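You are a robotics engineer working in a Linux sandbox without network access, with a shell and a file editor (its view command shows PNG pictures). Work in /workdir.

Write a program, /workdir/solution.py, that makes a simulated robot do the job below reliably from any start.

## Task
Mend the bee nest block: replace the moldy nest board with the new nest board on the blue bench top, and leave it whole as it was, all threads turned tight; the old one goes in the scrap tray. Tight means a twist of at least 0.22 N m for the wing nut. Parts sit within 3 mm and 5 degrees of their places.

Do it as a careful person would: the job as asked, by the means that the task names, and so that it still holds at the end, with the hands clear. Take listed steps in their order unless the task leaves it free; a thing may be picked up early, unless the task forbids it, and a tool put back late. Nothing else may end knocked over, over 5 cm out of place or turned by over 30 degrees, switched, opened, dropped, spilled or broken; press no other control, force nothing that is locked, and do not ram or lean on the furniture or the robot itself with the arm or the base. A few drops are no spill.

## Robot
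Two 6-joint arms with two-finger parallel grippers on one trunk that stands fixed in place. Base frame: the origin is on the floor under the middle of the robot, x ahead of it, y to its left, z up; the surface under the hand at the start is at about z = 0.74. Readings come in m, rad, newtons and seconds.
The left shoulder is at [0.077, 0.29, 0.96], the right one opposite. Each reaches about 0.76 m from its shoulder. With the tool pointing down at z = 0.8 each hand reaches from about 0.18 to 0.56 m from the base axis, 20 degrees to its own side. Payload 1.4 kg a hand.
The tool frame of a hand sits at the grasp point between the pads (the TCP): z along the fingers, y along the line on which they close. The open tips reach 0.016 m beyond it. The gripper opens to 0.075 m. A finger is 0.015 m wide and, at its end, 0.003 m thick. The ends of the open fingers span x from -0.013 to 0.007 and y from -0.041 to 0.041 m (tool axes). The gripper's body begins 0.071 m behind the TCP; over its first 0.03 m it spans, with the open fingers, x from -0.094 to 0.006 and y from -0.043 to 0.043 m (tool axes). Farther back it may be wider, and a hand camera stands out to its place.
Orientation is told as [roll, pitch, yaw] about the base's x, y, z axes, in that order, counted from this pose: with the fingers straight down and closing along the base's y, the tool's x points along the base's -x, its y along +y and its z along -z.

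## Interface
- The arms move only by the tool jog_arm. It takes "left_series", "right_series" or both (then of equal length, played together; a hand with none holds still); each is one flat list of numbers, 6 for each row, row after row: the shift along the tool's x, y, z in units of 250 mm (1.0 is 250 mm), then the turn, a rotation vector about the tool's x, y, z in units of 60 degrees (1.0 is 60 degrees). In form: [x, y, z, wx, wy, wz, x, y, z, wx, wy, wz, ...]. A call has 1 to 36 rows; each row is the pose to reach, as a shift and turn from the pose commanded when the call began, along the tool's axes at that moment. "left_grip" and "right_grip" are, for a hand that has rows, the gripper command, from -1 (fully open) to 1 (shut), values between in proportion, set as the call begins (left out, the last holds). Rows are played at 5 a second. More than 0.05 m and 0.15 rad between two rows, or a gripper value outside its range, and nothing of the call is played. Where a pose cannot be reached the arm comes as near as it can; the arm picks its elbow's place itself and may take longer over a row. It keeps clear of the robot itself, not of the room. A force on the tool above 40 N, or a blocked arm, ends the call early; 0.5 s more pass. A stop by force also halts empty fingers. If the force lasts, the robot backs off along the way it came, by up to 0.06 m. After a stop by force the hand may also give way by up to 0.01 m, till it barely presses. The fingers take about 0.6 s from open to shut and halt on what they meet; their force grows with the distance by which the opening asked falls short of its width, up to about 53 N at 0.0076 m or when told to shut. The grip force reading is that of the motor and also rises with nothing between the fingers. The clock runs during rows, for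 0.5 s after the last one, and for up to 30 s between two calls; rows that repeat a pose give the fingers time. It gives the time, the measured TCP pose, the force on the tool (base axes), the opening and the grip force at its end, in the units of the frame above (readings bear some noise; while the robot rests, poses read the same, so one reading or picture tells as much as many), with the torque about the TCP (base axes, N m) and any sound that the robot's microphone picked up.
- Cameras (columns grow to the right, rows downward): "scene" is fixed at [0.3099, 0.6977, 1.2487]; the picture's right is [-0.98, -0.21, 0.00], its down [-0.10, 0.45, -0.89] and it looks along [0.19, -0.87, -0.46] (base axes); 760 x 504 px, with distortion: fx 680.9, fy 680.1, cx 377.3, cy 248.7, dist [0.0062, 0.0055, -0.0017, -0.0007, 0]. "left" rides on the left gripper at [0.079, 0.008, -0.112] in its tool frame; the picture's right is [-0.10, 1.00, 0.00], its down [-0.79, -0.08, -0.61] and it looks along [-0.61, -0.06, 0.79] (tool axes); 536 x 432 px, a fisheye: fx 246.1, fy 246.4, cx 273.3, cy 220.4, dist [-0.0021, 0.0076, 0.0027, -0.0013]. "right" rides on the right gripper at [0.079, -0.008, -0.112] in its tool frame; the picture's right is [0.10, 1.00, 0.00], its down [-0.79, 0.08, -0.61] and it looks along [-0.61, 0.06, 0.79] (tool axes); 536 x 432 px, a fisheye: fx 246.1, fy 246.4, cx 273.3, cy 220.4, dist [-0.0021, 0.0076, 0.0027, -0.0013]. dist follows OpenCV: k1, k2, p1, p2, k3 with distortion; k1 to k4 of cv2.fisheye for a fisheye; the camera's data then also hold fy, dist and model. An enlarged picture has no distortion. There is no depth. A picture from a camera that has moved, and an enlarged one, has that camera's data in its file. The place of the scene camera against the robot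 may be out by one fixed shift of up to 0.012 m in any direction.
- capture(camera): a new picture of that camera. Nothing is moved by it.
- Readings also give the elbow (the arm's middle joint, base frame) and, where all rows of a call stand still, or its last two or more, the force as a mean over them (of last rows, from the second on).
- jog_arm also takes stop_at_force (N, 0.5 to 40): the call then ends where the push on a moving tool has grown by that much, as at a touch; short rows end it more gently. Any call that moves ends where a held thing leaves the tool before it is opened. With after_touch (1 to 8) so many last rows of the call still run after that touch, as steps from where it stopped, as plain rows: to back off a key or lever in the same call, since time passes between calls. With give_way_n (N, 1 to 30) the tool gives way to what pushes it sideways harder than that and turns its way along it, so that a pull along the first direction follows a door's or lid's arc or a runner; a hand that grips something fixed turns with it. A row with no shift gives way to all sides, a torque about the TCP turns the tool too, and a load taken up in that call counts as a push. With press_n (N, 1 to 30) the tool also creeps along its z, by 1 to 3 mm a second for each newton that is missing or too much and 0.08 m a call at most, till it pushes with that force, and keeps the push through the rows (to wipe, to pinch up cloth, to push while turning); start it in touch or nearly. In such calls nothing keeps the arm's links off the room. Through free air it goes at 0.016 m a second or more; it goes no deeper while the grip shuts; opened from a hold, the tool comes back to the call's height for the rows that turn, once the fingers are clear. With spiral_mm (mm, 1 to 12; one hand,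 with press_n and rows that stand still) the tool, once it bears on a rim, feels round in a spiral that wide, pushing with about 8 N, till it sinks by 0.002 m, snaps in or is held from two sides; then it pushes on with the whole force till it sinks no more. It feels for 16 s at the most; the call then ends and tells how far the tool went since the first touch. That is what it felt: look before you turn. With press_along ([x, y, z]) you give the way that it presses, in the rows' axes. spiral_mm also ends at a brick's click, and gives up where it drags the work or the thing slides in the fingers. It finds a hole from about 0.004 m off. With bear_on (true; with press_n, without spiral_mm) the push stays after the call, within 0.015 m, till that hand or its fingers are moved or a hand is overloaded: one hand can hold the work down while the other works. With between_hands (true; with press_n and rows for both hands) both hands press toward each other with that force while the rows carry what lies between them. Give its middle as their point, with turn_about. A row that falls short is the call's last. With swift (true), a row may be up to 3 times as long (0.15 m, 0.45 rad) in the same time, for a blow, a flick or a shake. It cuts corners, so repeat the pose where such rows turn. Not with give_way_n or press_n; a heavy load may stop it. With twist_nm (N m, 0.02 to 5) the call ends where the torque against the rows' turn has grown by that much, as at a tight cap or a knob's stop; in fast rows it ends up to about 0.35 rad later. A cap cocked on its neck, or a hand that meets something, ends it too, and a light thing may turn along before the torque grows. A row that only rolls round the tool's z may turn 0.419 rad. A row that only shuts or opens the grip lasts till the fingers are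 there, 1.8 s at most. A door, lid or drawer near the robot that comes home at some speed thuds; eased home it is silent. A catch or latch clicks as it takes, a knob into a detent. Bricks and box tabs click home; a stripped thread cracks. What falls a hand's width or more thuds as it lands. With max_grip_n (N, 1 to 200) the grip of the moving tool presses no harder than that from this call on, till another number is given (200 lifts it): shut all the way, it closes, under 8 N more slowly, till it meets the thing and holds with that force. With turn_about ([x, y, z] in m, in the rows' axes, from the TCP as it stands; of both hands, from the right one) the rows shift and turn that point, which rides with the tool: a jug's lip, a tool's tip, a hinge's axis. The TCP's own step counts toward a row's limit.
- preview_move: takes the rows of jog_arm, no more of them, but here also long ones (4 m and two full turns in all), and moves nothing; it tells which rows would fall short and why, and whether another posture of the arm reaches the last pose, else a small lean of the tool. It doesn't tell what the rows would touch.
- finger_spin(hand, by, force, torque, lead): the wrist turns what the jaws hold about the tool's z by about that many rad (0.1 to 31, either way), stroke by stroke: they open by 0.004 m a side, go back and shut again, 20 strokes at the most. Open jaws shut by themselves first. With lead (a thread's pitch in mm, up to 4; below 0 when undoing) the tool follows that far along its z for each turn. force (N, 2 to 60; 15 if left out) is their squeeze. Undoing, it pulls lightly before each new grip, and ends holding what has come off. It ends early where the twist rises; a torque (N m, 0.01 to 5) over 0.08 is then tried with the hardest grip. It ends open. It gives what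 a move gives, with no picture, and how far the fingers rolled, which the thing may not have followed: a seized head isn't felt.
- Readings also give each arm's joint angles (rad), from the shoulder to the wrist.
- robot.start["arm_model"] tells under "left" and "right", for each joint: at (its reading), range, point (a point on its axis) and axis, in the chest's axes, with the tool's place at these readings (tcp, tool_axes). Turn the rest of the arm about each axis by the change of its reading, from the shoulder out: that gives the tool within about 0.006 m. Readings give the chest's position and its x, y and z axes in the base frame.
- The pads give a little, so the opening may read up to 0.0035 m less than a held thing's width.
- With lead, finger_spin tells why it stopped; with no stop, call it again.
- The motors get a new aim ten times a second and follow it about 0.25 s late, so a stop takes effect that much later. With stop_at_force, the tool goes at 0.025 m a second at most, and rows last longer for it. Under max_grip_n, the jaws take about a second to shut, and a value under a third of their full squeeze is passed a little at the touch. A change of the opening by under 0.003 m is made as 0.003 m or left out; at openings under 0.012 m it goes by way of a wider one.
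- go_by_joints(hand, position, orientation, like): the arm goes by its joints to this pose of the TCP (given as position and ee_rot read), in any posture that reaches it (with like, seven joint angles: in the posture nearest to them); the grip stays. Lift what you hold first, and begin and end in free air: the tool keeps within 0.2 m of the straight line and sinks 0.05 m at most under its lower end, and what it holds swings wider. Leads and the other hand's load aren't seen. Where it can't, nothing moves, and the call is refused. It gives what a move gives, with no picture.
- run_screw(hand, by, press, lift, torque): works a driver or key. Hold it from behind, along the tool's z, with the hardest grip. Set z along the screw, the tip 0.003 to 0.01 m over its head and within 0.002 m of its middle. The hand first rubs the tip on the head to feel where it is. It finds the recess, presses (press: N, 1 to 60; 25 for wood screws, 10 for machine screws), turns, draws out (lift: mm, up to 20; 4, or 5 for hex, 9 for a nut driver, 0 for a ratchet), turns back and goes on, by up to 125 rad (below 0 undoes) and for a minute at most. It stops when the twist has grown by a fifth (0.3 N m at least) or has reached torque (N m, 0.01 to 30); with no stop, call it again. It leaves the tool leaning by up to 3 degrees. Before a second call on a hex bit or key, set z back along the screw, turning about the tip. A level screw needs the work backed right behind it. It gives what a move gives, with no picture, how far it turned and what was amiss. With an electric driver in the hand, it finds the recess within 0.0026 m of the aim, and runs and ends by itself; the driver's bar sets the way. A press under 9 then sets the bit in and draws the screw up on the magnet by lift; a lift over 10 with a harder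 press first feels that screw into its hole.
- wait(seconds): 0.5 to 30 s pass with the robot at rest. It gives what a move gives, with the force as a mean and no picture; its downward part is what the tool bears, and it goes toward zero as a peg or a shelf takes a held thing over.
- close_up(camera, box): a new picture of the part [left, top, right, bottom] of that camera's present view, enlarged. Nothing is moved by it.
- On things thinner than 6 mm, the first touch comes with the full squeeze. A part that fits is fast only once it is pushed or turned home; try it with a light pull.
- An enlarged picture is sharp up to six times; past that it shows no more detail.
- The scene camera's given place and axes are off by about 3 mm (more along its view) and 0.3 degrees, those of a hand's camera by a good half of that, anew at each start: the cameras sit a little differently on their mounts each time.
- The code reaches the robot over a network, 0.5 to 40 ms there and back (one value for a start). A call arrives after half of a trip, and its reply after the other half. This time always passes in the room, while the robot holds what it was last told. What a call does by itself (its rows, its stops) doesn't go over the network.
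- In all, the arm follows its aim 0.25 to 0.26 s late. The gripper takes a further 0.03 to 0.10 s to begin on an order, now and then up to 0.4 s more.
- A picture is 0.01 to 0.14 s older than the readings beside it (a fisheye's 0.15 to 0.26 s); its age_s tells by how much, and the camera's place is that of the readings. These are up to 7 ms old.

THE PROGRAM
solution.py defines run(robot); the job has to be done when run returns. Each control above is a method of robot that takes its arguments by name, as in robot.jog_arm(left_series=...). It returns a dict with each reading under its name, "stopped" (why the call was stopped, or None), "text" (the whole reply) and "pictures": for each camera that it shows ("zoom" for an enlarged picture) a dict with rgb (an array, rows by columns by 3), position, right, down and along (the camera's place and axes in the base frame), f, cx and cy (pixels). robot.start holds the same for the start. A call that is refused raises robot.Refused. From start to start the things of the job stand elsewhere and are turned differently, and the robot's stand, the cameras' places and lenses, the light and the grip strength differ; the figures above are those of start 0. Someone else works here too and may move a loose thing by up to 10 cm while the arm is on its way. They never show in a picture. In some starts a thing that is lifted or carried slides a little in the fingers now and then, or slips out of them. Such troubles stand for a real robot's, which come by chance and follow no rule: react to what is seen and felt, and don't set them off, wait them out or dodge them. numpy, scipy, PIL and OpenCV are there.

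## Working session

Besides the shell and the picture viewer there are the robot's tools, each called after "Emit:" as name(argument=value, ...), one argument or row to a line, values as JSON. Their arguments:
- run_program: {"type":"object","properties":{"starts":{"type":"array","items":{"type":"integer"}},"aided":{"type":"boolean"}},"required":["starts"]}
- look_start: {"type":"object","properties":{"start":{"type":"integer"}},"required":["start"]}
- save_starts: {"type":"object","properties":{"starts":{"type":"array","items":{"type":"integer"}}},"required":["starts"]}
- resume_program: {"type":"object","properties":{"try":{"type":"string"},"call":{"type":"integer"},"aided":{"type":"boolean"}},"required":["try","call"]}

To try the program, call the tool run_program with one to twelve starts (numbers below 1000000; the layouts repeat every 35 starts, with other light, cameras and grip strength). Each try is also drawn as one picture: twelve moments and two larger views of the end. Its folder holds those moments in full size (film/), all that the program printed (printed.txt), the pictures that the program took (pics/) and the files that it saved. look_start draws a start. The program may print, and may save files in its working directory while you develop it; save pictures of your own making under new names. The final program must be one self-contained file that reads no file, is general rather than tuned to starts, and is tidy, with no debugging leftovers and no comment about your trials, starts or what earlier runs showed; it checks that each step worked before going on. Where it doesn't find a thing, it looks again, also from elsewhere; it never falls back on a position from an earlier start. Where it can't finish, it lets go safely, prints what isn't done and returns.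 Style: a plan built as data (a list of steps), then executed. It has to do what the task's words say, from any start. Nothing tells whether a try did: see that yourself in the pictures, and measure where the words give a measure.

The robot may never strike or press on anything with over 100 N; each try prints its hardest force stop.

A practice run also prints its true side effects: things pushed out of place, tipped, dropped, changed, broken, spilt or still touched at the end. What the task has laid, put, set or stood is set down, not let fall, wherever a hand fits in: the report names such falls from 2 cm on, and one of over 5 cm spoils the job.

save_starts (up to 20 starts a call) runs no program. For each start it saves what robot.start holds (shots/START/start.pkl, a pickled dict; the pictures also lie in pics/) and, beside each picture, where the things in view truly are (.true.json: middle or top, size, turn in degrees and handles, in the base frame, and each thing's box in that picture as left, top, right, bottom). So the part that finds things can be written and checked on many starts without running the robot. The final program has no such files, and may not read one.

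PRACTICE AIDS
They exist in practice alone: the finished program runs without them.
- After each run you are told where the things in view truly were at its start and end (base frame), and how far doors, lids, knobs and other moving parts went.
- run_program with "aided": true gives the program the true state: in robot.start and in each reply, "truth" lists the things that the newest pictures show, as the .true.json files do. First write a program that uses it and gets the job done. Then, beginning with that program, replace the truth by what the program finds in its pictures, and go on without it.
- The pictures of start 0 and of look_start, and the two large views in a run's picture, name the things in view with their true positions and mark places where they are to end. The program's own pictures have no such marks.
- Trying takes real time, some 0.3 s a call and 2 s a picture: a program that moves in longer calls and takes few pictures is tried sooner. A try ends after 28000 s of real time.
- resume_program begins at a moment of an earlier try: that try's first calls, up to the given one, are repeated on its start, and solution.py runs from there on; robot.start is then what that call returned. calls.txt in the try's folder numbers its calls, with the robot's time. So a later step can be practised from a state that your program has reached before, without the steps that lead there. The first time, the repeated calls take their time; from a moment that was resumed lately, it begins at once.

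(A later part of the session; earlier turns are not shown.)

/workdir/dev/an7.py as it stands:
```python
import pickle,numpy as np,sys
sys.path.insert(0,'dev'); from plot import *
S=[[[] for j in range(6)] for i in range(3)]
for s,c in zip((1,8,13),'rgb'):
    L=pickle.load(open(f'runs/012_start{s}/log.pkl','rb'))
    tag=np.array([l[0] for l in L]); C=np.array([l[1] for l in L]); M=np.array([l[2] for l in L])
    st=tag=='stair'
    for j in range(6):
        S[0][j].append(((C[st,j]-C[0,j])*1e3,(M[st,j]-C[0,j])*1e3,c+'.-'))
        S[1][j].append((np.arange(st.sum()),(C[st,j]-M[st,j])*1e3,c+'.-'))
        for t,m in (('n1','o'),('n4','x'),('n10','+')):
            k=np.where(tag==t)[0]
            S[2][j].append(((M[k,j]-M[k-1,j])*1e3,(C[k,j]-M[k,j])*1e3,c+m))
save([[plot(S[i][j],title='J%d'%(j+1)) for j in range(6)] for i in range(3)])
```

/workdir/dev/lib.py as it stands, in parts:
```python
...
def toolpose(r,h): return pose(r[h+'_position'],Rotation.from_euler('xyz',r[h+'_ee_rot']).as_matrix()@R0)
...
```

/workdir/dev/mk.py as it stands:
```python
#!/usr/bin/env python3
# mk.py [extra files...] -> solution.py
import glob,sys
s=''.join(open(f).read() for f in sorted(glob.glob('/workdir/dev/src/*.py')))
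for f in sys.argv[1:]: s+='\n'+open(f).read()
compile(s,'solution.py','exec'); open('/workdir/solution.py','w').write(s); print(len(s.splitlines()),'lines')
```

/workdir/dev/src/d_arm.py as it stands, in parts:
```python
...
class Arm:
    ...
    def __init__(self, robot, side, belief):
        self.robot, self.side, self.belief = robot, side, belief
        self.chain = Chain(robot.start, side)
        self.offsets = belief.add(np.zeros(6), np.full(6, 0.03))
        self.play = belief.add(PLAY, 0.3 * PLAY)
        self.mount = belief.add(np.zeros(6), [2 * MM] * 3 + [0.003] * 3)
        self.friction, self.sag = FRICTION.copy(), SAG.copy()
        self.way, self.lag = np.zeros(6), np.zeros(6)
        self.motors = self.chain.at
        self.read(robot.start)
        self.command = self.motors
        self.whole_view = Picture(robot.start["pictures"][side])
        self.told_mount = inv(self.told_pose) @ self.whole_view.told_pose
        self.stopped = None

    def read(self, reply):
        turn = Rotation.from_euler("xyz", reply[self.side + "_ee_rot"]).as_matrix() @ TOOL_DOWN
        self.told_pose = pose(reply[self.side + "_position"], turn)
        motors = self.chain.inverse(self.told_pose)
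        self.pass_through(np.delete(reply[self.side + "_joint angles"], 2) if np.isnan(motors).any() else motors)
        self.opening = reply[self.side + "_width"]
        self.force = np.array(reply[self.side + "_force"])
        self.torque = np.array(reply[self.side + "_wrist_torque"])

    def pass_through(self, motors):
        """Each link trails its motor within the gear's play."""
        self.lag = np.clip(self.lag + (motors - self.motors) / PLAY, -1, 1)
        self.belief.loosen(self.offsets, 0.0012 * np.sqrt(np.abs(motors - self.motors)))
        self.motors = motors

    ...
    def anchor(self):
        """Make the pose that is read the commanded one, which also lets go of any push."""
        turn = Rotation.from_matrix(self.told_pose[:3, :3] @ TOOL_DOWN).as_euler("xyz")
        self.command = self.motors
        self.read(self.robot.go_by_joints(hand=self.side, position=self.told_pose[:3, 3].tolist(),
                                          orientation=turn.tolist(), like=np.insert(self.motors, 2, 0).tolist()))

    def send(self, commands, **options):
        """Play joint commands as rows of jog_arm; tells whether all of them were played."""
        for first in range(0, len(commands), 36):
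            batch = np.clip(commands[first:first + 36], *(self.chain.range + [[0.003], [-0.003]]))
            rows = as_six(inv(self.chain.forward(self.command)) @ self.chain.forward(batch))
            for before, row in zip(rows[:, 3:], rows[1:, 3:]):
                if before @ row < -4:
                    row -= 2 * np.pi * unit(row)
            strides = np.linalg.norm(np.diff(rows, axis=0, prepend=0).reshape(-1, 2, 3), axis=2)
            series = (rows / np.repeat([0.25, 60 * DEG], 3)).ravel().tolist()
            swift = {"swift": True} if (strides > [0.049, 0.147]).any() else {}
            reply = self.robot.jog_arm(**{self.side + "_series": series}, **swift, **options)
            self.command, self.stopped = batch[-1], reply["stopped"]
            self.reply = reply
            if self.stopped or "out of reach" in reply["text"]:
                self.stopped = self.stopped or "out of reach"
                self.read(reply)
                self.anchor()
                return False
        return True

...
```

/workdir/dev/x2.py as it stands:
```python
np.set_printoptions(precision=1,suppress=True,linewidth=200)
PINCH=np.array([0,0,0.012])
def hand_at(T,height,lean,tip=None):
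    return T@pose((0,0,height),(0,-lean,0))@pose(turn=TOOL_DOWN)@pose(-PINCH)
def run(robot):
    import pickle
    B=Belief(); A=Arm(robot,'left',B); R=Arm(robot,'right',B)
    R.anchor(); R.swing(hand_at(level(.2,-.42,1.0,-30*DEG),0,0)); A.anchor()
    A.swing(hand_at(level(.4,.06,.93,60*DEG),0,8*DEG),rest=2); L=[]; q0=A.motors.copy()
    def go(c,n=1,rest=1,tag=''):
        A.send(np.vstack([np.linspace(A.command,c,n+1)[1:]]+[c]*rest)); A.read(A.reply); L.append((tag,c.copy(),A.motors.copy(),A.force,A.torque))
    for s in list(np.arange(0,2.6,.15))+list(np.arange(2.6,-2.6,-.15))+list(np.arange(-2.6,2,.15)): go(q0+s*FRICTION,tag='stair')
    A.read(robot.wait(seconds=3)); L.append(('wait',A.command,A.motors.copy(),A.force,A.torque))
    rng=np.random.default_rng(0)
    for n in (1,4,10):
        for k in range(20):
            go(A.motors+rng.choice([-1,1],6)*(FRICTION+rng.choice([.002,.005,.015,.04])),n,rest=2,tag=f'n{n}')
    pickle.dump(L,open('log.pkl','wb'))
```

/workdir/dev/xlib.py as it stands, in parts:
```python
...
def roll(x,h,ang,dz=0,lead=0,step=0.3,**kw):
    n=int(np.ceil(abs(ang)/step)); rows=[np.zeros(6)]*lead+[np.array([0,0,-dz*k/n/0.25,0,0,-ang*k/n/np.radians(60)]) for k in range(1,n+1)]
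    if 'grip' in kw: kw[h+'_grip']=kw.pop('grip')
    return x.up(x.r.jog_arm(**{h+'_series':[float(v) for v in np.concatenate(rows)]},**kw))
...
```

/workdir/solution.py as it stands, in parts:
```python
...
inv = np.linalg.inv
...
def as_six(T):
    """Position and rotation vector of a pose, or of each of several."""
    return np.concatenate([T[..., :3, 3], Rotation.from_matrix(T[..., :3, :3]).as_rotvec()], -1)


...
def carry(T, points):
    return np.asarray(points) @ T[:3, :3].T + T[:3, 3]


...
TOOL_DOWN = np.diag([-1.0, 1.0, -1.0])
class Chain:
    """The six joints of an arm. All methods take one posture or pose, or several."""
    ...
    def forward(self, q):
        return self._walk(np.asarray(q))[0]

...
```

```bash
cd /workdir; cat > dev/an8.py <<'E'
import sys; sys.path.insert(0,'dev'); from lib import *
for s in (1,8,9,34):
  L=pickle.load(open(f'runs/010_start{s}/log.pkl','rb'))
  st=pickle.load(open(f'shots/{s}/start.pkl','rb')); ch=Chain(st,'left'); h='left'
  A=[];B=[];C=[];last=None
  for tag,r in L:
    if 'left_position' in r: last=r; qj=np.delete(r[h+'_joint angles'],2); C.append(as_six(inv(ch.forward(qj))@toolpose(r,h)))
    for n,p in r.get('pictures',{}).items():
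        if n in('zoom','left') and last:
            A.append(carry(inv(ch.forward(qj)),p['position'])); B.append(carry(inv(toolpose(last,h)),p['position']))
  A,B,C=map(np.array,(A,B,C)); print(s,'cam vs FK(joints)',A.std(0)*1e3,'cam vs pose',B.std(0)*1e3,'pose vs FK',C.mean(0)*1e3,C.std(0)*1e3)
print(st['arm_model']['left'])
print({k:v for k,v in st['pictures']['left'].items() if k!='rgb'})
E
python3 dev/an8.py
```

```text
1 cam vs FK(joints) [0.69 0.53 0.25] cam vs pose [0.63 0.4  0.18] pose vs FK [-0.09 -0.07 -0.14  0.08 -0.24  0.14] [0.28 0.24 0.22 1.12 0.94 0.9 ]
8 cam vs FK(joints) [0.53 0.51 0.29] cam vs pose [0.47 0.47 0.17] pose vs FK [ 0.07  0.04  0.23  0.32 -0.18 -0.02] [0.32 0.23 0.27 0.94 0.86 0.99]
9 cam vs FK(joints) [0.49 0.29 0.27] cam vs pose [0.45 0.27 0.2 ] pose vs FK [-0.   -0.14 -0.03  0.09 -0.11  0.17] [0.22 0.22 0.35 1.19 0.76 1.04]
34 cam vs FK(joints) [0.41 0.32 0.26] cam vs pose [0.33 0.29 0.19] pose vs FK [-0.11  0.04  0.19 -0.28  0.02 -0.31] [0.29 0.21 0.24 1.08 0.8  1.07]
{'at': [0.48869, 0.17907, 0.0, 1.54898, 1.41058, 1.57656, 0.48468], 'range': [[-2.58309, 3.01942], [-1.53589, 2.05949], [0.0, 0.0], [0.03491, 3.05433], [-1.53589, 1.53589], [0.03491, 3.10669], [-2.05949, 2.05949]], 'point': [[0.06, 0.3, -0.0409], [0.0776, 0.2906, 0.0], [0.0776, 0.2906, 0.0], [0.1192, 0.2685, 0.2598], [0.3411, 0.1505, 0.2807], [0.3762, 0.1319, 0.2068], [0.3415, 0.1505, 0.1714]], 'axis': [[0.0, 0.0, -1.0], [0.4695, 0.8829, 0.0], [0.0, 0.0, 0.0], [0.4695, 0.8829, 0.0], [0.4695, 0.8829, 0.0], [0.8829, -0.4695, 0.0031], [-0.0054, -0.0036, 1.0]], 'slides': [False, False, False, False, False, False, False], 'tcp': [0.2982, 0.1512, 0.0402], 'tool_axes': [[-1.0, 0.0041, -0.0054], [0.0041, 1.0, 0.0037], [0.0054, 0.0036, -1.0]]}
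{'position': array([0.22, 0.16, 1.11]), 'right': array([0.1 , 0.99, 0.  ]), 'down': array([ 0.78, -0.08,  0.62]), 'along': array([ 0.61, -0.06, -0.79]), 'f': 246.1, 'cx': 273.3, 'cy': 220.4, 'fy': 246.4, 'dist': array([-0.  ,  0.01,  0.  , -0.  ]), 'model': 'fisheye', 'age_s': 0.233}
```

```bash
cd /workdir; python3 - <<'E'
s=open('dev/src/d_arm.py').read()
old=s[s.index('        turn = Rotation.from_euler("xyz", reply[self.side + "_ee_rot"])'):s.index('        self.opening = reply')]
s=s.replace(old,'        self.pass_through(np.delete(reply[self.side + "_joint angles"], 2))\n')
s=s.replace('self.told_mount = inv(self.told_pose) @','self.told_mount = inv(self.chain.forward(self.motors)) @')
old=s[s.index('        turn = Rotation.from_matrix(self.told_pose'):s.index('    def send(')]
s=s.replace(old,'''        T = self.chain.forward(self.motors)
        turn = Rotation.from_matrix(T[:3, :3] @ TOOL_DOWN).as_euler("xyz")
        self.command = self.motors
        self.read(self.robot.go_by_joints(hand=self.side, position=T[:3, 3].tolist(), orientation=turn.tolist(),
                                          like=np.insert(self.motors, 2, 0).tolist()))

''')
open('dev/src/d_arm.py','w').write(s)
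E
python3 dev/mk.py dev/x2.py
```

```text
671 lines
```

Emit:
run_program(
  starts=[1,8,13],
  aided=true,
)

```text
start 1: the program ran to its end; ended at 207 s after 149 calls; force stops 0; side effects: none; picture: runs/013_start1/film.png
truly, at the start (base frame, m): nest board middle [0.405, 0.085, 0.769], turned -30.0 degrees; nest board middle [0.405, 0.085, 0.784], turned -30.0 degrees; nest board middle [0.375, 0.272, 0.747], turned 116.0 degrees; nest board middle [0.405, 0.085, 0.814], turned -30.0 degrees; nest board middle [0.405, 0.085, 0.829], turned -30.0 degrees; roof board middle [0.405, 0.085, 0.845], turned -30.0 degrees; wing nut middle [0.376, 0.035, 0.862], turned -30.0 degrees; wing nut middle [0.434, 0.135, 0.862], turned -30.0 degrees; moldy nest board middle [0.405, 0.085, 0.799], turned -30.0 degrees; scrap tray top [0.394, -0.133, 0.744], turned -94.0 degrees; scrap tray middle [0.394, -0.133, 0.751], turned -94.0 degrees; nest block foot middle [0.405, 0.085, 0.804], turned -30.0 degrees; escape cone middle [0.27, -0.35, 0.766], turned -90.0 degrees; escape cone middle [0.27, -0.42, 0.766], turned -90.0 degrees; short batten middle [0.457, -0.377, 0.749], turned 0.0 degrees; frame feeder middle [0.5, 0.583, 0.795], turned -90.0 degrees
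truly, at the end (base frame, m): nest board middle [0.405, 0.085, 0.769], turned -30.0 degrees; nest board middle [0.405, 0.085, 0.784], turned -30.0 degrees; nest board middle [0.375, 0.272, 0.747], turned 116.0 degrees; nest board middle [0.405, 0.085, 0.814], turned -30.0 degrees; nest board middle [0.405, 0.085, 0.829], turned -30.0 degrees; roof board middle [0.405, 0.085, 0.845], turned -30.0 degrees; wing nut middle [0.376, 0.035, 0.862], turned -30.0 degrees; wing nut middle [0.434, 0.135, 0.862], turned -30.0 degrees; moldy nest board middle [0.405, 0.085, 0.799], turned -30.0 degrees; scrap tray top [0.394, -0.133, 0.744], turned -94.0 degrees; scrap tray middle [0.394, -0.133, 0.751], turned -94.0 degrees; nest block foot middle [0.405, 0.085, 0.804], turned -30.0 degrees; escape cone middle [0.27, -0.42, 0.766], turned -90.0 degrees; escape cone middle [0.27, -0.35, 0.766], turned -90.0 degrees; short batten middle [0.457, -0.43, 0.749], turned 0.0 degrees; short batten middle [0.457, -0.377, 0.749], turned 0.0 degrees

start 8: the program ran to its end; ended at 203 s after 149 calls; force stops 0; side effects: none; picture: runs/013_start8/film.png
truly, at the start (base frame, m): nest board middle [0.405, 0.035, 0.769], turned -30.0 degrees; nest board middle [0.405, 0.035, 0.784], turned -30.0 degrees; nest board middle [0.349, 0.294, 0.747], turned 95.0 degrees; nest board middle [0.405, 0.035, 0.814], turned -30.0 degrees; nest board middle [0.405, 0.035, 0.829], turned -30.0 degrees; roof board middle [0.405, 0.035, 0.845], turned -30.0 degrees; wing nut middle [0.376, -0.015, 0.862], turned -30.0 degrees; wing nut middle [0.434, 0.085, 0.862], turned -30.0 degrees; moldy nest board middle [0.405, 0.035, 0.799], turned -30.0 degrees; scrap tray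 top [0.439, -0.235, 0.744], turned -97.0 degrees; nest block foot middle [0.405, 0.035, 0.804], turned -30.0 degrees; scrap tray middle [0.439, -0.235, 0.751], turned -97.0 degrees; escape cone middle [0.27, -0.4, 0.766], turned -90.0 degrees; short batten middle [0.457, -0.427, 0.749], turned 0.0 degrees; escape cone middle [0.27, -0.47, 0.766], turned -90.0 degrees; short batten middle [0.457, -0.48, 0.749], turned 0.0 degrees
truly, at the end (base frame, m): nest board middle [0.405, 0.035, 0.769], turned -30.0 degrees; nest board middle [0.405, 0.035, 0.784], turned -30.0 degrees; nest board middle [0.349, 0.294, 0.747], turned 95.0 degrees; nest board middle [0.405, 0.035, 0.814], turned -30.0 degrees; nest board middle [0.405, 0.035, 0.829], turned -30.0 degrees; roof board middle [0.405, 0.035, 0.845], turned -30.0 degrees; wing nut middle [0.376, -0.015, 0.862], turned -30.0 degrees; wing nut middle [0.434, 0.085, 0.862], turned -30.0 degrees; moldy nest board middle [0.405, 0.035, 0.799], turned -30.0 degrees; scrap tray top [0.439, -0.235, 0.744], turned -97.0 degrees; nest block foot middle [0.405, 0.035, 0.804], turned -30.0 degrees; scrap tray middle [0.439, -0.235, 0.751], turned -97.0 degrees; escape cone middle [0.27, -0.4, 0.766], turned -90.0 degrees; escape cone middle [0.27, -0.47, 0.766], turned -90.0 degrees; short batten middle [0.457, -0.427, 0.749], turned 0.0 degrees; short batten middle [0.457, -0.48, 0.749], turned 0.0 degrees

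start 13: the program ran to its end; ended at 206 s after 149 calls; force stops 0; side effects: none; picture: runs/013_start13/film.png
truly, at the start (base frame, m): nest board middle [0.405, 0.085, 0.769], turned -30.0 degrees; nest board middle [0.405, 0.085, 0.784], turned -30.0 degrees; nest board middle [0.441, 0.246, 0.747], turned -96.0 degrees; nest board middle [0.405, 0.085, 0.814], turned -30.0 degrees; nest board middle [0.405, 0.085, 0.829], turned -30.0 degrees; roof board middle [0.405, 0.085, 0.845], turned -30.0 degrees; wing nut middle [0.376, 0.035, 0.862], turned -30.0 degrees; wing nut middle [0.434, 0.135, 0.862], turned -30.0 degrees; moldy nest board middle [0.405, 0.085, 0.799], turned -30.0 degrees; scrap tray top [0.366, -0.144, 0.744], turned -73.0 degrees; scrap tray middle [0.366, -0.144, 0.751], turned -73.0 degrees; nest block foot middle [0.405, 0.085, 0.804], turned -30.0 degrees; escape cone middle [0.27, -0.35, 0.766], turned -90.0 degrees; escape cone middle [0.27, -0.42, 0.766], turned -90.0 degrees; short batten middle [0.457, -0.377, 0.749], turned 0.0 degrees
truly, at the end (base frame, m): nest board middle [0.405, 0.085, 0.769], turned -30.0 degrees; nest board middle [0.405, 0.085, 0.784], turned -30.0 degrees; nest board middle [0.441, 0.246, 0.747], turned -96.0 degrees; nest board middle [0.405, 0.085, 0.814], turned -30.0 degrees; nest board middle [0.405, 0.085, 0.829], turned -30.0 degrees; roof board middle [0.405, 0.085, 0.845], turned -30.0 degrees; wing nut middle [0.376, 0.035, 0.862], turned -30.0 degrees; wing nut middle [0.434, 0.135, 0.862], turned -30.0 degrees; moldy nest board middle [0.405, 0.085, 0.799], turned -30.0 degrees; scrap tray top [0.366, -0.144, 0.744], turned -73.0 degrees; scrap tray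 middle [0.366, -0.144, 0.751], turned -73.0 degrees; nest block foot middle [0.405, 0.085, 0.804], turned -30.0 degrees; escape cone middle [0.27, -0.42, 0.766], turned -90.0 degrees; escape cone middle [0.27, -0.35, 0.766], turned -90.0 degrees; short batten middle [0.457, -0.43, 0.749], turned 0.0 degrees; short batten middle [0.457, -0.377, 0.749], turned 0.0 degrees
```

```bash
cd /workdir; sed -i 's/012_start/013_start/' dev/an7.py; python3 dev/an7.py
```

```text
(no output)
```

View /workdir/dev/v.png

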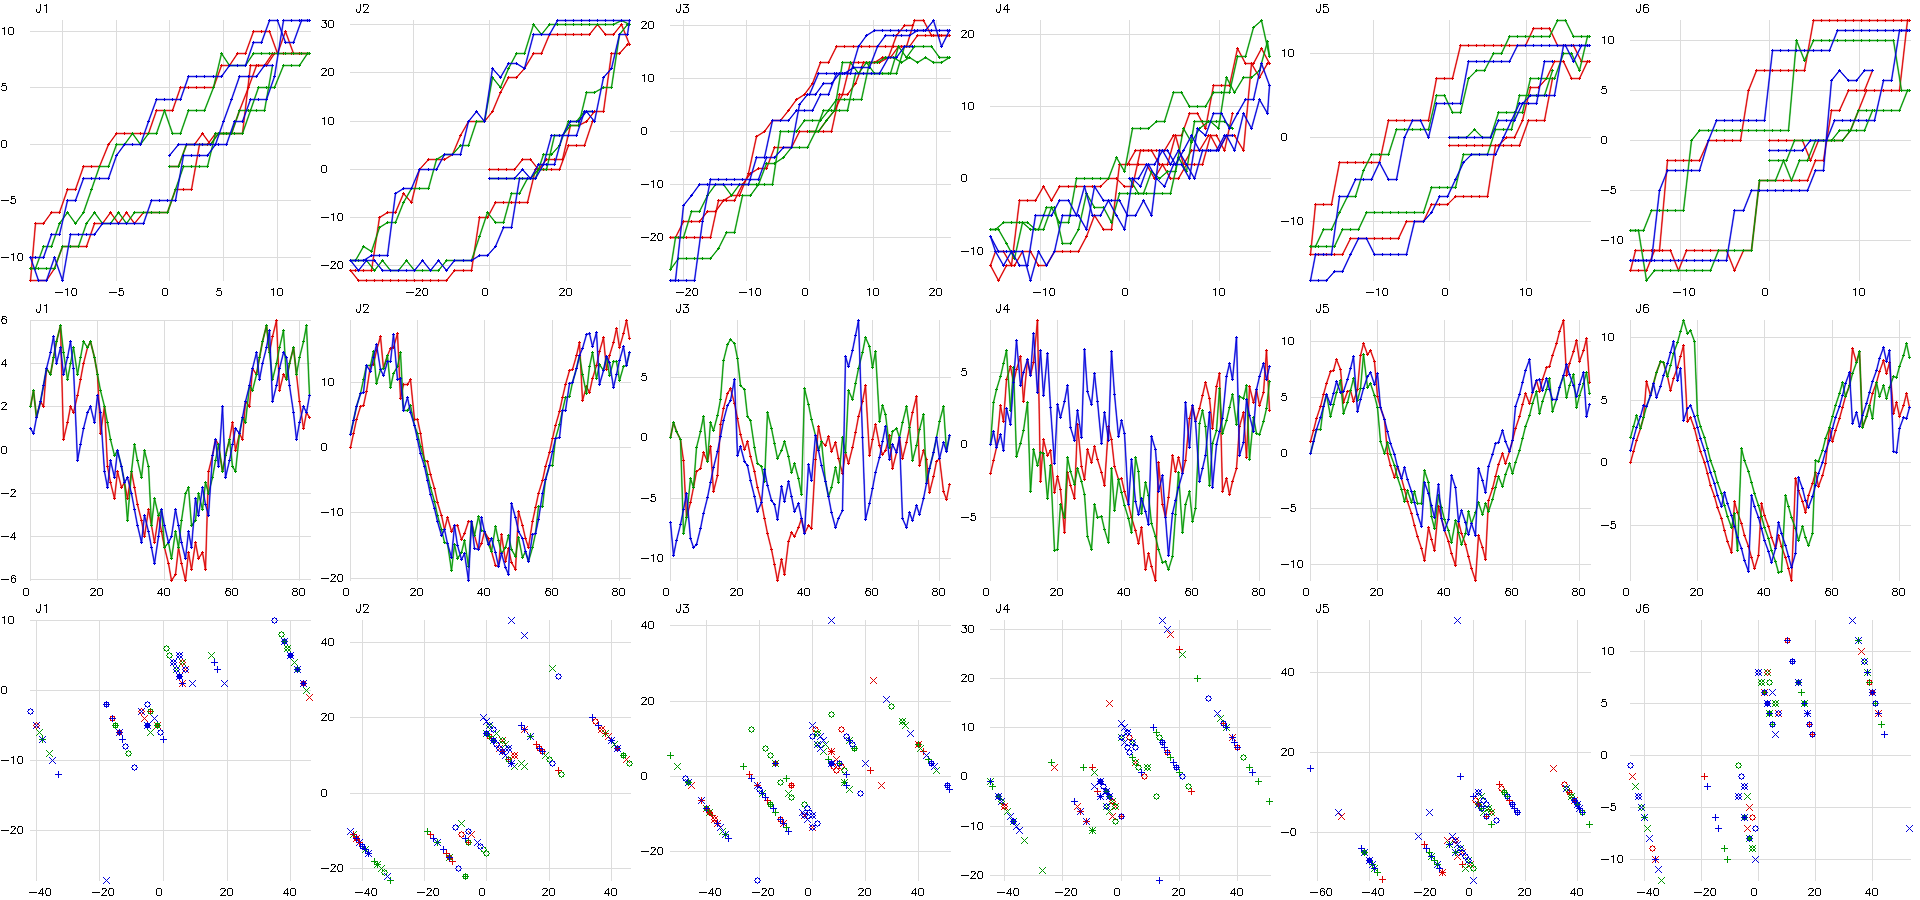

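```bash
cd /workdir; cat > solution.py <<'E'
import numpy as np
from scipy.spatial.transform import Rotation
def run(robot):
    r=robot.start
    for k in range(26):
        R=Rotation.from_euler('xyz',r['left_ee_rot']).as_matrix()@np.diag([-1.,1,-1])
        ax=R.T@[0,0,-1.]
        rows=[v for s in (.5,1,1) for v in (0,0,0,*(ax*s*5/60))]
        r=robot.jog_arm(left_series=rows,turn_about=[0,0,.012])
        T=r.get('truth',[]); n=sorted([t for t in T if t['name']=='wing nut'],key=lambda t:-t['centre'][1])[:1]; f=[t for t in T if t['name']=='nest block foot']
        print(k,'yaw %.1f'%np.degrees(r['left_ee_rot'][2]),'T',r['left_wrist_torque'][2],'Fz',r['left_force'][2],'w',r['left_width'],r['stopped'],[(t['yaw'],t['centre'][2]) for t in f+n],[l for l in r['text'].split('\n') if not l.startswith(('left','right','chest','taken'))])
    robot.jog_arm(left_series=[0]*12,left_grip=-1)
E
```

```text
(no output)
```

Emit:
resume_program(
  try="011_start1",
  call=266,
  aided=true,
)

```text
start 1: the program ran to its end; ended at 530 s after 27 calls; force stops 0; side effects: nest foot was pushed out of place; nest roof is still touched; picture: runs/014_start1/film.png
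truly, at the start (base frame, m): nest board middle [0.405, 0.085, 0.769], turned -30.0 degrees; nest board middle [0.405, 0.085, 0.784], turned -30.0 degrees; nest board middle [0.375, 0.272, 0.747], turned 116.0 degrees; nest board middle [0.405, 0.085, 0.814], turned -30.0 degrees; nest board middle [0.405, 0.085, 0.829], turned -30.0 degrees; roof board middle [0.405, 0.085, 0.845], turned -30.0 degrees; wing nut middle [0.376, 0.035, 0.862], turned -30.0 degrees; wing nut middle [0.434, 0.135, 0.862], turned -30.0 degrees; moldy nest board middle [0.405, 0.085, 0.799], turned -30.0 degrees; scrap tray top [0.394, -0.133, 0.744], turned -94.0 degrees; scrap tray middle [0.394, -0.133, 0.751], turned -94.0 degrees; nest block foot middle [0.405, 0.085, 0.804], turned -30.0 degrees; escape cone middle [0.27, -0.35, 0.766], turned -90.0 degrees; escape cone middle [0.27, -0.42, 0.766], turned -90.0 degrees; short batten middle [0.457, -0.377, 0.749], turned 0.0 degrees; frame feeder middle [0.5, 0.583, 0.795], turned -90.0 degrees
truly, at the end (base frame, m): nest board middle [0.365, 0.16, 0.769], turned -105.0 degrees; nest board middle [0.365, 0.16, 0.784], turned -105.0 degrees; nest board middle [0.378, 0.279, 0.747], turned 113.0 degrees; nest board middle [0.365, 0.16, 0.814], turned -105.0 degrees; nest board middle [0.365, 0.16, 0.829], turned -105.0 degrees; roof board middle [0.365, 0.16, 0.845], turned -105.0 degrees; wing nut middle [0.309, 0.174, 0.862], turned -104.0 degrees; wing nut middle [0.421, 0.145, 0.862], turned 84.0 degrees; moldy nest board middle [0.365, 0.16, 0.799], turned -105.0 degrees; scrap tray top [0.394, -0.133, 0.744], turned -94.0 degrees; nest block foot middle [0.365, 0.159, 0.804], turned -105.0 degrees; escape cone middle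 [0.27, -0.42, 0.766], turned -90.0 degrees; escape cone middle [0.27, -0.35, 0.766], turned -90.0 degrees; scrap tray middle [0.394, -0.133, 0.751], turned -94.0 degrees; leaflet middle [0.735, 0.166, 0.873], turned -81.0 degrees; short batten middle [0.457, -0.43, 0.749], turned 0.0 degrees
0 yaw 2.9 T 0.34 Fz 8.2 w 0.0115 None [(-25.0, 0.804), (-157.0, 0.862)] ['t: 499.8']
1 yaw -1.6 T 0.32 Fz 8.7 w 0.0115 None [(-25.0, 0.804), (-161.0, 0.862)] ['t: 500.9']
2 yaw -6.3 T 0.35 Fz 7.9 w 0.0115 None [(-25.0, 0.804), (-166.0, 0.862)] ['t: 502.0']
3 yaw -11.1 T 0.42 Fz 6.0 w 0.0118 None [(-25.0, 0.804), (-170.0, 0.862)] ['t: 503.2']
4 yaw -15.9 T 0.48 Fz 8.0 w 0.0115 None [(-25.0, 0.804), (-175.0, 0.862)] ['t: 504.3']
5 yaw -20.7 T 0.49 Fz 6.4 w 0.0118 None [(-26.0, 0.804), (-179.0, 0.862)] ['t: 505.4']
6 yaw -25.3 T 0.53 Fz 6.7 w 0.0118 None [(-27.0, 0.804), (177.0, 0.862)] ['t: 506.6']
7 yaw -30.6 T 0.51 Fz 7.9 w 0.0118 None [(-31.0, 0.804), (171.0, 0.862)] ['t: 507.7']
8 yaw -34.9 T 0.61 Fz 8.0 w 0.0118 None [(-31.0, 0.804), (167.0, 0.862)] ['t: 508.9']
9 yaw -40.5 T 0.52 Fz 7.8 w 0.0118 None [(-35.0, 0.804), (162.0, 0.862)] ['t: 510.0']
10 yaw -45.2 T 0.59 Fz 8.8 w 0.0118 None [(-39.0, 0.804), (157.0, 0.862)] ['t: 511.1']
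11 yaw -50.5 T 0.51 Fz 6.8 w 0.0118 None [(-44.0, 0.804), (152.0, 0.862)] ['t: 512.3']
12 yaw -55.2 T 0.55 Fz 6.4 w 0.0118 None [(-48.0, 0.804), (147.0, 0.862)] ['t: 513.4']
13 yaw -60.7 T 0.52 Fz 8.2 w 0.0118 None [(-53.0, 0.804), (142.0, 0.862)] ['t: 514.5']
14 yaw -65.6 T 0.49 Fz 7.2 w 0.0118 None [(-57.0, 0.804), (137.0, 0.862)] ['t: 515.7']
15 yaw -71.1 T 0.46 Fz 7.1 w 0.0118 None [(-62.0, 0.804), (131.0, 0.862)] ['t: 516.8']
16 yaw -76.0 T 0.49 Fz 7.6 w 0.0118 None [(-65.0, 0.804), (127.0, 0.862)] ['t: 518.0']
17 yaw -80.9 T 0.48 Fz 6.2 w 0.0118 None [(-70.0, 0.804), (122.0, 0.862)] ['t: 519.1']
18 yaw -85.9 T 0.47 Fz 6.0 w 0.0118 None [(-74.0, 0.804), (117.0, 0.862)] ['t: 520.2']
19 yaw -90.7 T 0.5 Fz 7.8 w 0.0118 None [(-78.0, 0.804), (113.0, 0.862)] ['t: 521.4']
20 yaw -95.9 T 0.5 Fz 5.7 w 0.0118 None [(-83.0, 0.804), (107.0, 0.862)] ['t: 522.5']
21 yaw -101.1 T 0.49 Fz 8.7 w 0.0118 None [(-87.0, 0.804), (103.0, 0.862)] ['t: 523.6']
22 yaw -105.6 T 0.6 Fz 6.9 w 0.012 None [(-91.0, 0.804), (-91.0, 0.862)] ['t: 524.8']
23 yaw -110.5 T 0.53 Fz 7.1 w 0.012 None [(-95.0, 0.804), (-95.0, 0.862)] ['t: 525.9']
24 yaw -115.3 T 0.57 Fz 7.7 w 0.012 None [(-100.0, 0.804), (-99.0, 0.862)] ['t: 527.1']
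25 yaw -120.8 T 0.51 Fz 7.0 w 0.012 None [(-104.0, 0.804), (-104.0, 0.862)] ['t: 528.2']
```

View /workdir/runs/014_start1/film.png

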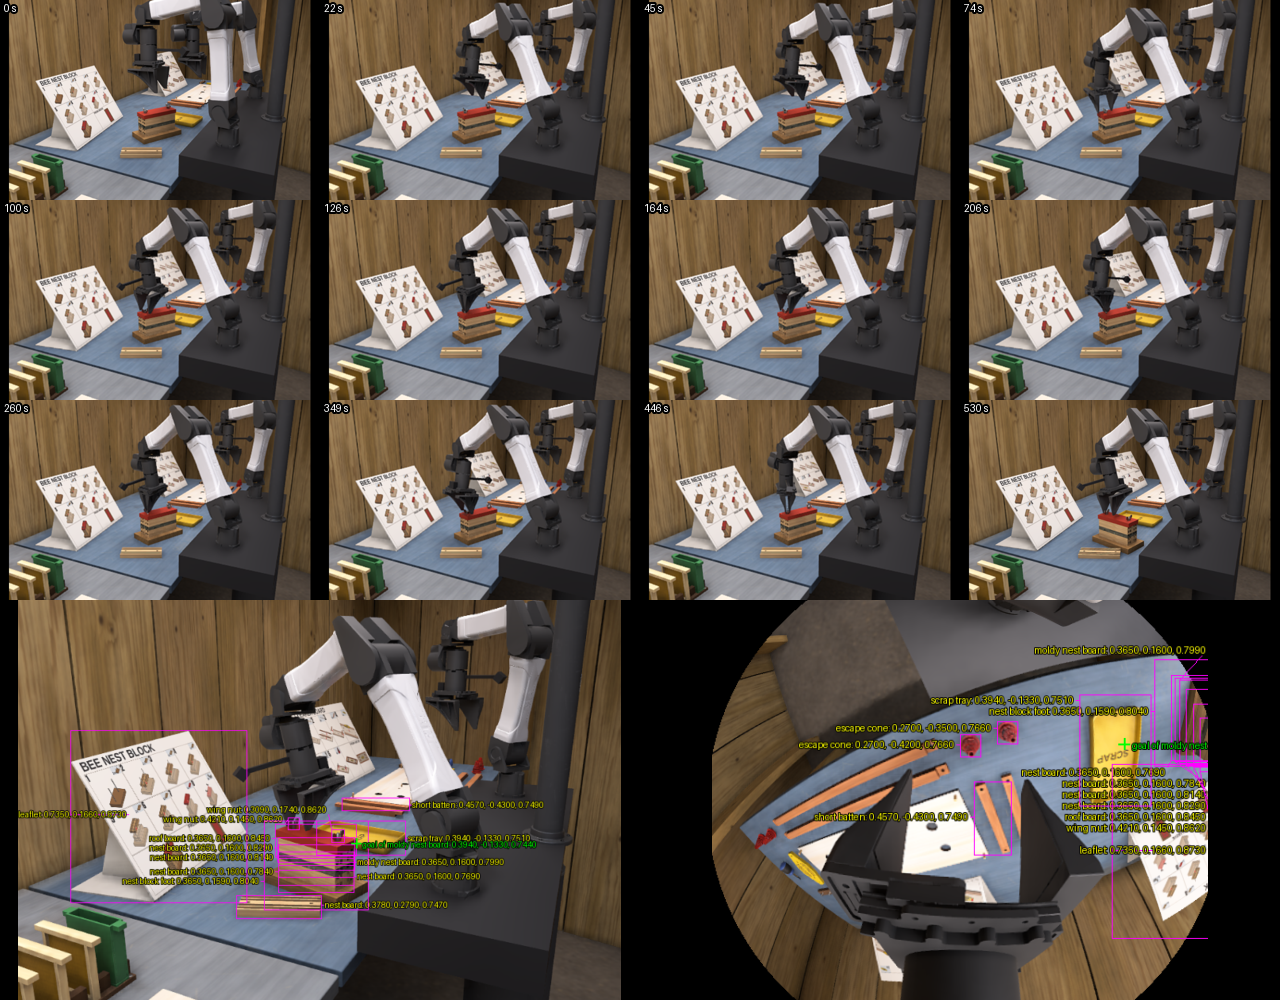

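```bash
cd /workdir; cat > dev/an9.py <<'E'
import pickle,numpy as np
np.set_printoptions(precision=1,suppress=True,linewidth=200)
E=[];D=[]
for s in (1,8,13):
    L=pickle.load(open(f'runs/013_start{s}/log.pkl','rb'))
    tag=np.array([l[0] for l in L]); C=np.array([l[1] for l in L]); M=np.array([l[2] for l in L])
    k=np.where(tag=='wait')[0][0]; print('wait',(M[k]-M[k-1])*1e3)
    E.append((C-M)*1e3); D.append((C-np.roll(M,1,0))*1e3)
    if s==1:
        for j in range(6): print(j,np.bincount(np.abs(np.diff(M[tag=='stair',j])*1e3).round().astype(int)))
E=np.array(E);D=np.array(D); F=np.array([5,14,8.5,6,7,6])
for t in ('n1','n4','n10'):
    k=tag==t; e=E[:,k]*np.sign(D[:,k]); big=np.abs(D[:,k])-F
    for lo,hi in((0,3),(3,10),(10,30),(30,50)):
        m=(big>lo)&(big<hi); print(t,lo,'med',np.array([np.median(e[...,j][m[...,j]]) for j in range(6)]),'mad',np.array([1.48*np.median(np.abs((v:=e[...,j][m[...,j]])-np.median(v))) for j in range(6)]))
    print('  across starts sd',np.sqrt(np.median(E[:,k].var(0,ddof=1),0)/.69))
E
python3 dev/an9.py
```

```text
wait [0. 0. 0. 0. 0. 0.]
0 [48 15 17  0  1  1  1]
1 [49  3 14  4  5  2  0  3  0  0  0  2  1]
2 [48  6 13  6  5  1  1  3]
3 [38  2 31  2  3  3  1  0  0  2  0  0  1]
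4 [61  3 10  1  2  4  2]
5 [61  1 15  0  0  3  0  2  0  1]
wait [0. 2. 0. 0. 0. 0.]
wait [0. 0. 2. 0. 0. 0.]
n1 0 med [ 3.  14.   8.5  3.   6.   6. ] mad [1.5 1.5 3.  3.  1.5 1.5]
n1 3 med [ 3.  13.5  8.   6.5  7.   6. ] mad [0.  5.2 8.1 2.2 2.2 3. ]
n1 10 med [ 6.  11.   8.5  5.  10.   7. ] mad [3.  4.4 3.  4.4 1.5 3. ]
n1 30 med [ 5.  12.   8.5  6.   8.   5. ] mad [3.  3.  8.1 3.  1.5 1.5]
  across starts sd [1.4 2.3 5.6 2.9 1.8 2.1]
n4 0 med [ 2.5 11.   5.   3.   5.   4.5] mad [1.5 3.7 6.7 3.  3.  2.2]
n4 3 med [ 5.  12.  10.5  7.   6.   6. ] mad [1.5 5.9 1.5 4.4 4.4 3. ]
n4 10 med [ 5.5 14.   4.   7.   8.   7. ] mad [0.7 3.  5.2 2.2 1.5 0. ]
n4 30 med [ 6.  14.   9.5 10.   7.   6. ] mad [3.  3.  7.4 4.4 3.  3. ]
  across starts sd [1.3 3.4 5.8 3.2 2.5 1.8]
n10 0 med [ 2.  14.   0.5  3.   7.   5. ] mad [1.5 3.  4.4 3.  3.  1.5]
n10 3 med [ 5.  12.   3.5  3.   5.   6. ] mad [0.  0.  4.4 1.5 3.  0. ]
n10 10 med [ 4.  15.   8.5  5.   7.   7. ] mad [0.  3.  4.4 3.  3.  3. ]
n10 30 med [ 5.  14.   6.5  6.   7.   6. ] mad [3.  3.  4.4 4.4 3.  1.5]
  across starts sd [1.3 2.6 4.5 4.1 2.6 2.1]
```

```bash
cd /workdir; cat > dev/an9.py <<'E'
import pickle,numpy as np
np.set_printoptions(precision=2,suppress=True,linewidth=200)
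for s in (1,8,13):
    L=pickle.load(open(f'runs/013_start{s}/log.pkl','rb'))
    M=np.array([l[2] for l in L])*1e3
    out=[]
    for j in range(6):
        u=np.unique(M[:,j].round()); P=np.arange(1.15,4,.0005); r=np.abs(np.exp(2j*np.pi*u[None]/P[:,None]).mean(1)); out.append('%.3f:%.2f'%(P[r.argmax()],r.max()))
    print(out)
    if s==1: print(M[:84,3].astype(int)-1300); print(M[:84,1].astype(int)-500)
E
python3 dev/an9.py
```

```text
['2.341:0.62', '2.341:0.57', '2.338:0.56', '2.344:0.57', '2.339:0.58', '2.339:0.61']
[49 49 49 47 49 47 47 49 49 49 53 51 53 53 51 63 61 63 63 65 63 63 65 60 60 60 54 56 56 53 53 51 51 51 51 46 46 47 47 46 46 46 46 46 46 44 46 44 44 44 35 37 37 35 33 35 35 37 37 35 35 37 37 37 37 39
 42 40 40 49 49 51 51 51 49 49 53 49 51 51 53 53 51 56]
[69 69 69 69 71 71 69 71 71 71 78 78 79 81 81 93 93 95 95 99 97 97 99 97 97 97 97 97 97 93 93 90 88 88 85 81 79 79 79 76 72 71 71 71 69 62 64 60 60 59 48 48 48 48 46 46 46 46 46 46 46 46 46 46 46 46
 48 48 48 59 59 62 62 62 62 62 69 69 69 69 74 74 74 79]
['2.341:0.57', '2.341:0.50', '2.342:0.53', '2.343:0.53', '2.339:0.51', '2.339:0.50']
['1.745:0.59', '1.744:0.50', '2.340:0.55', '2.341:0.60', '2.341:0.53', '2.342:0.54']
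```

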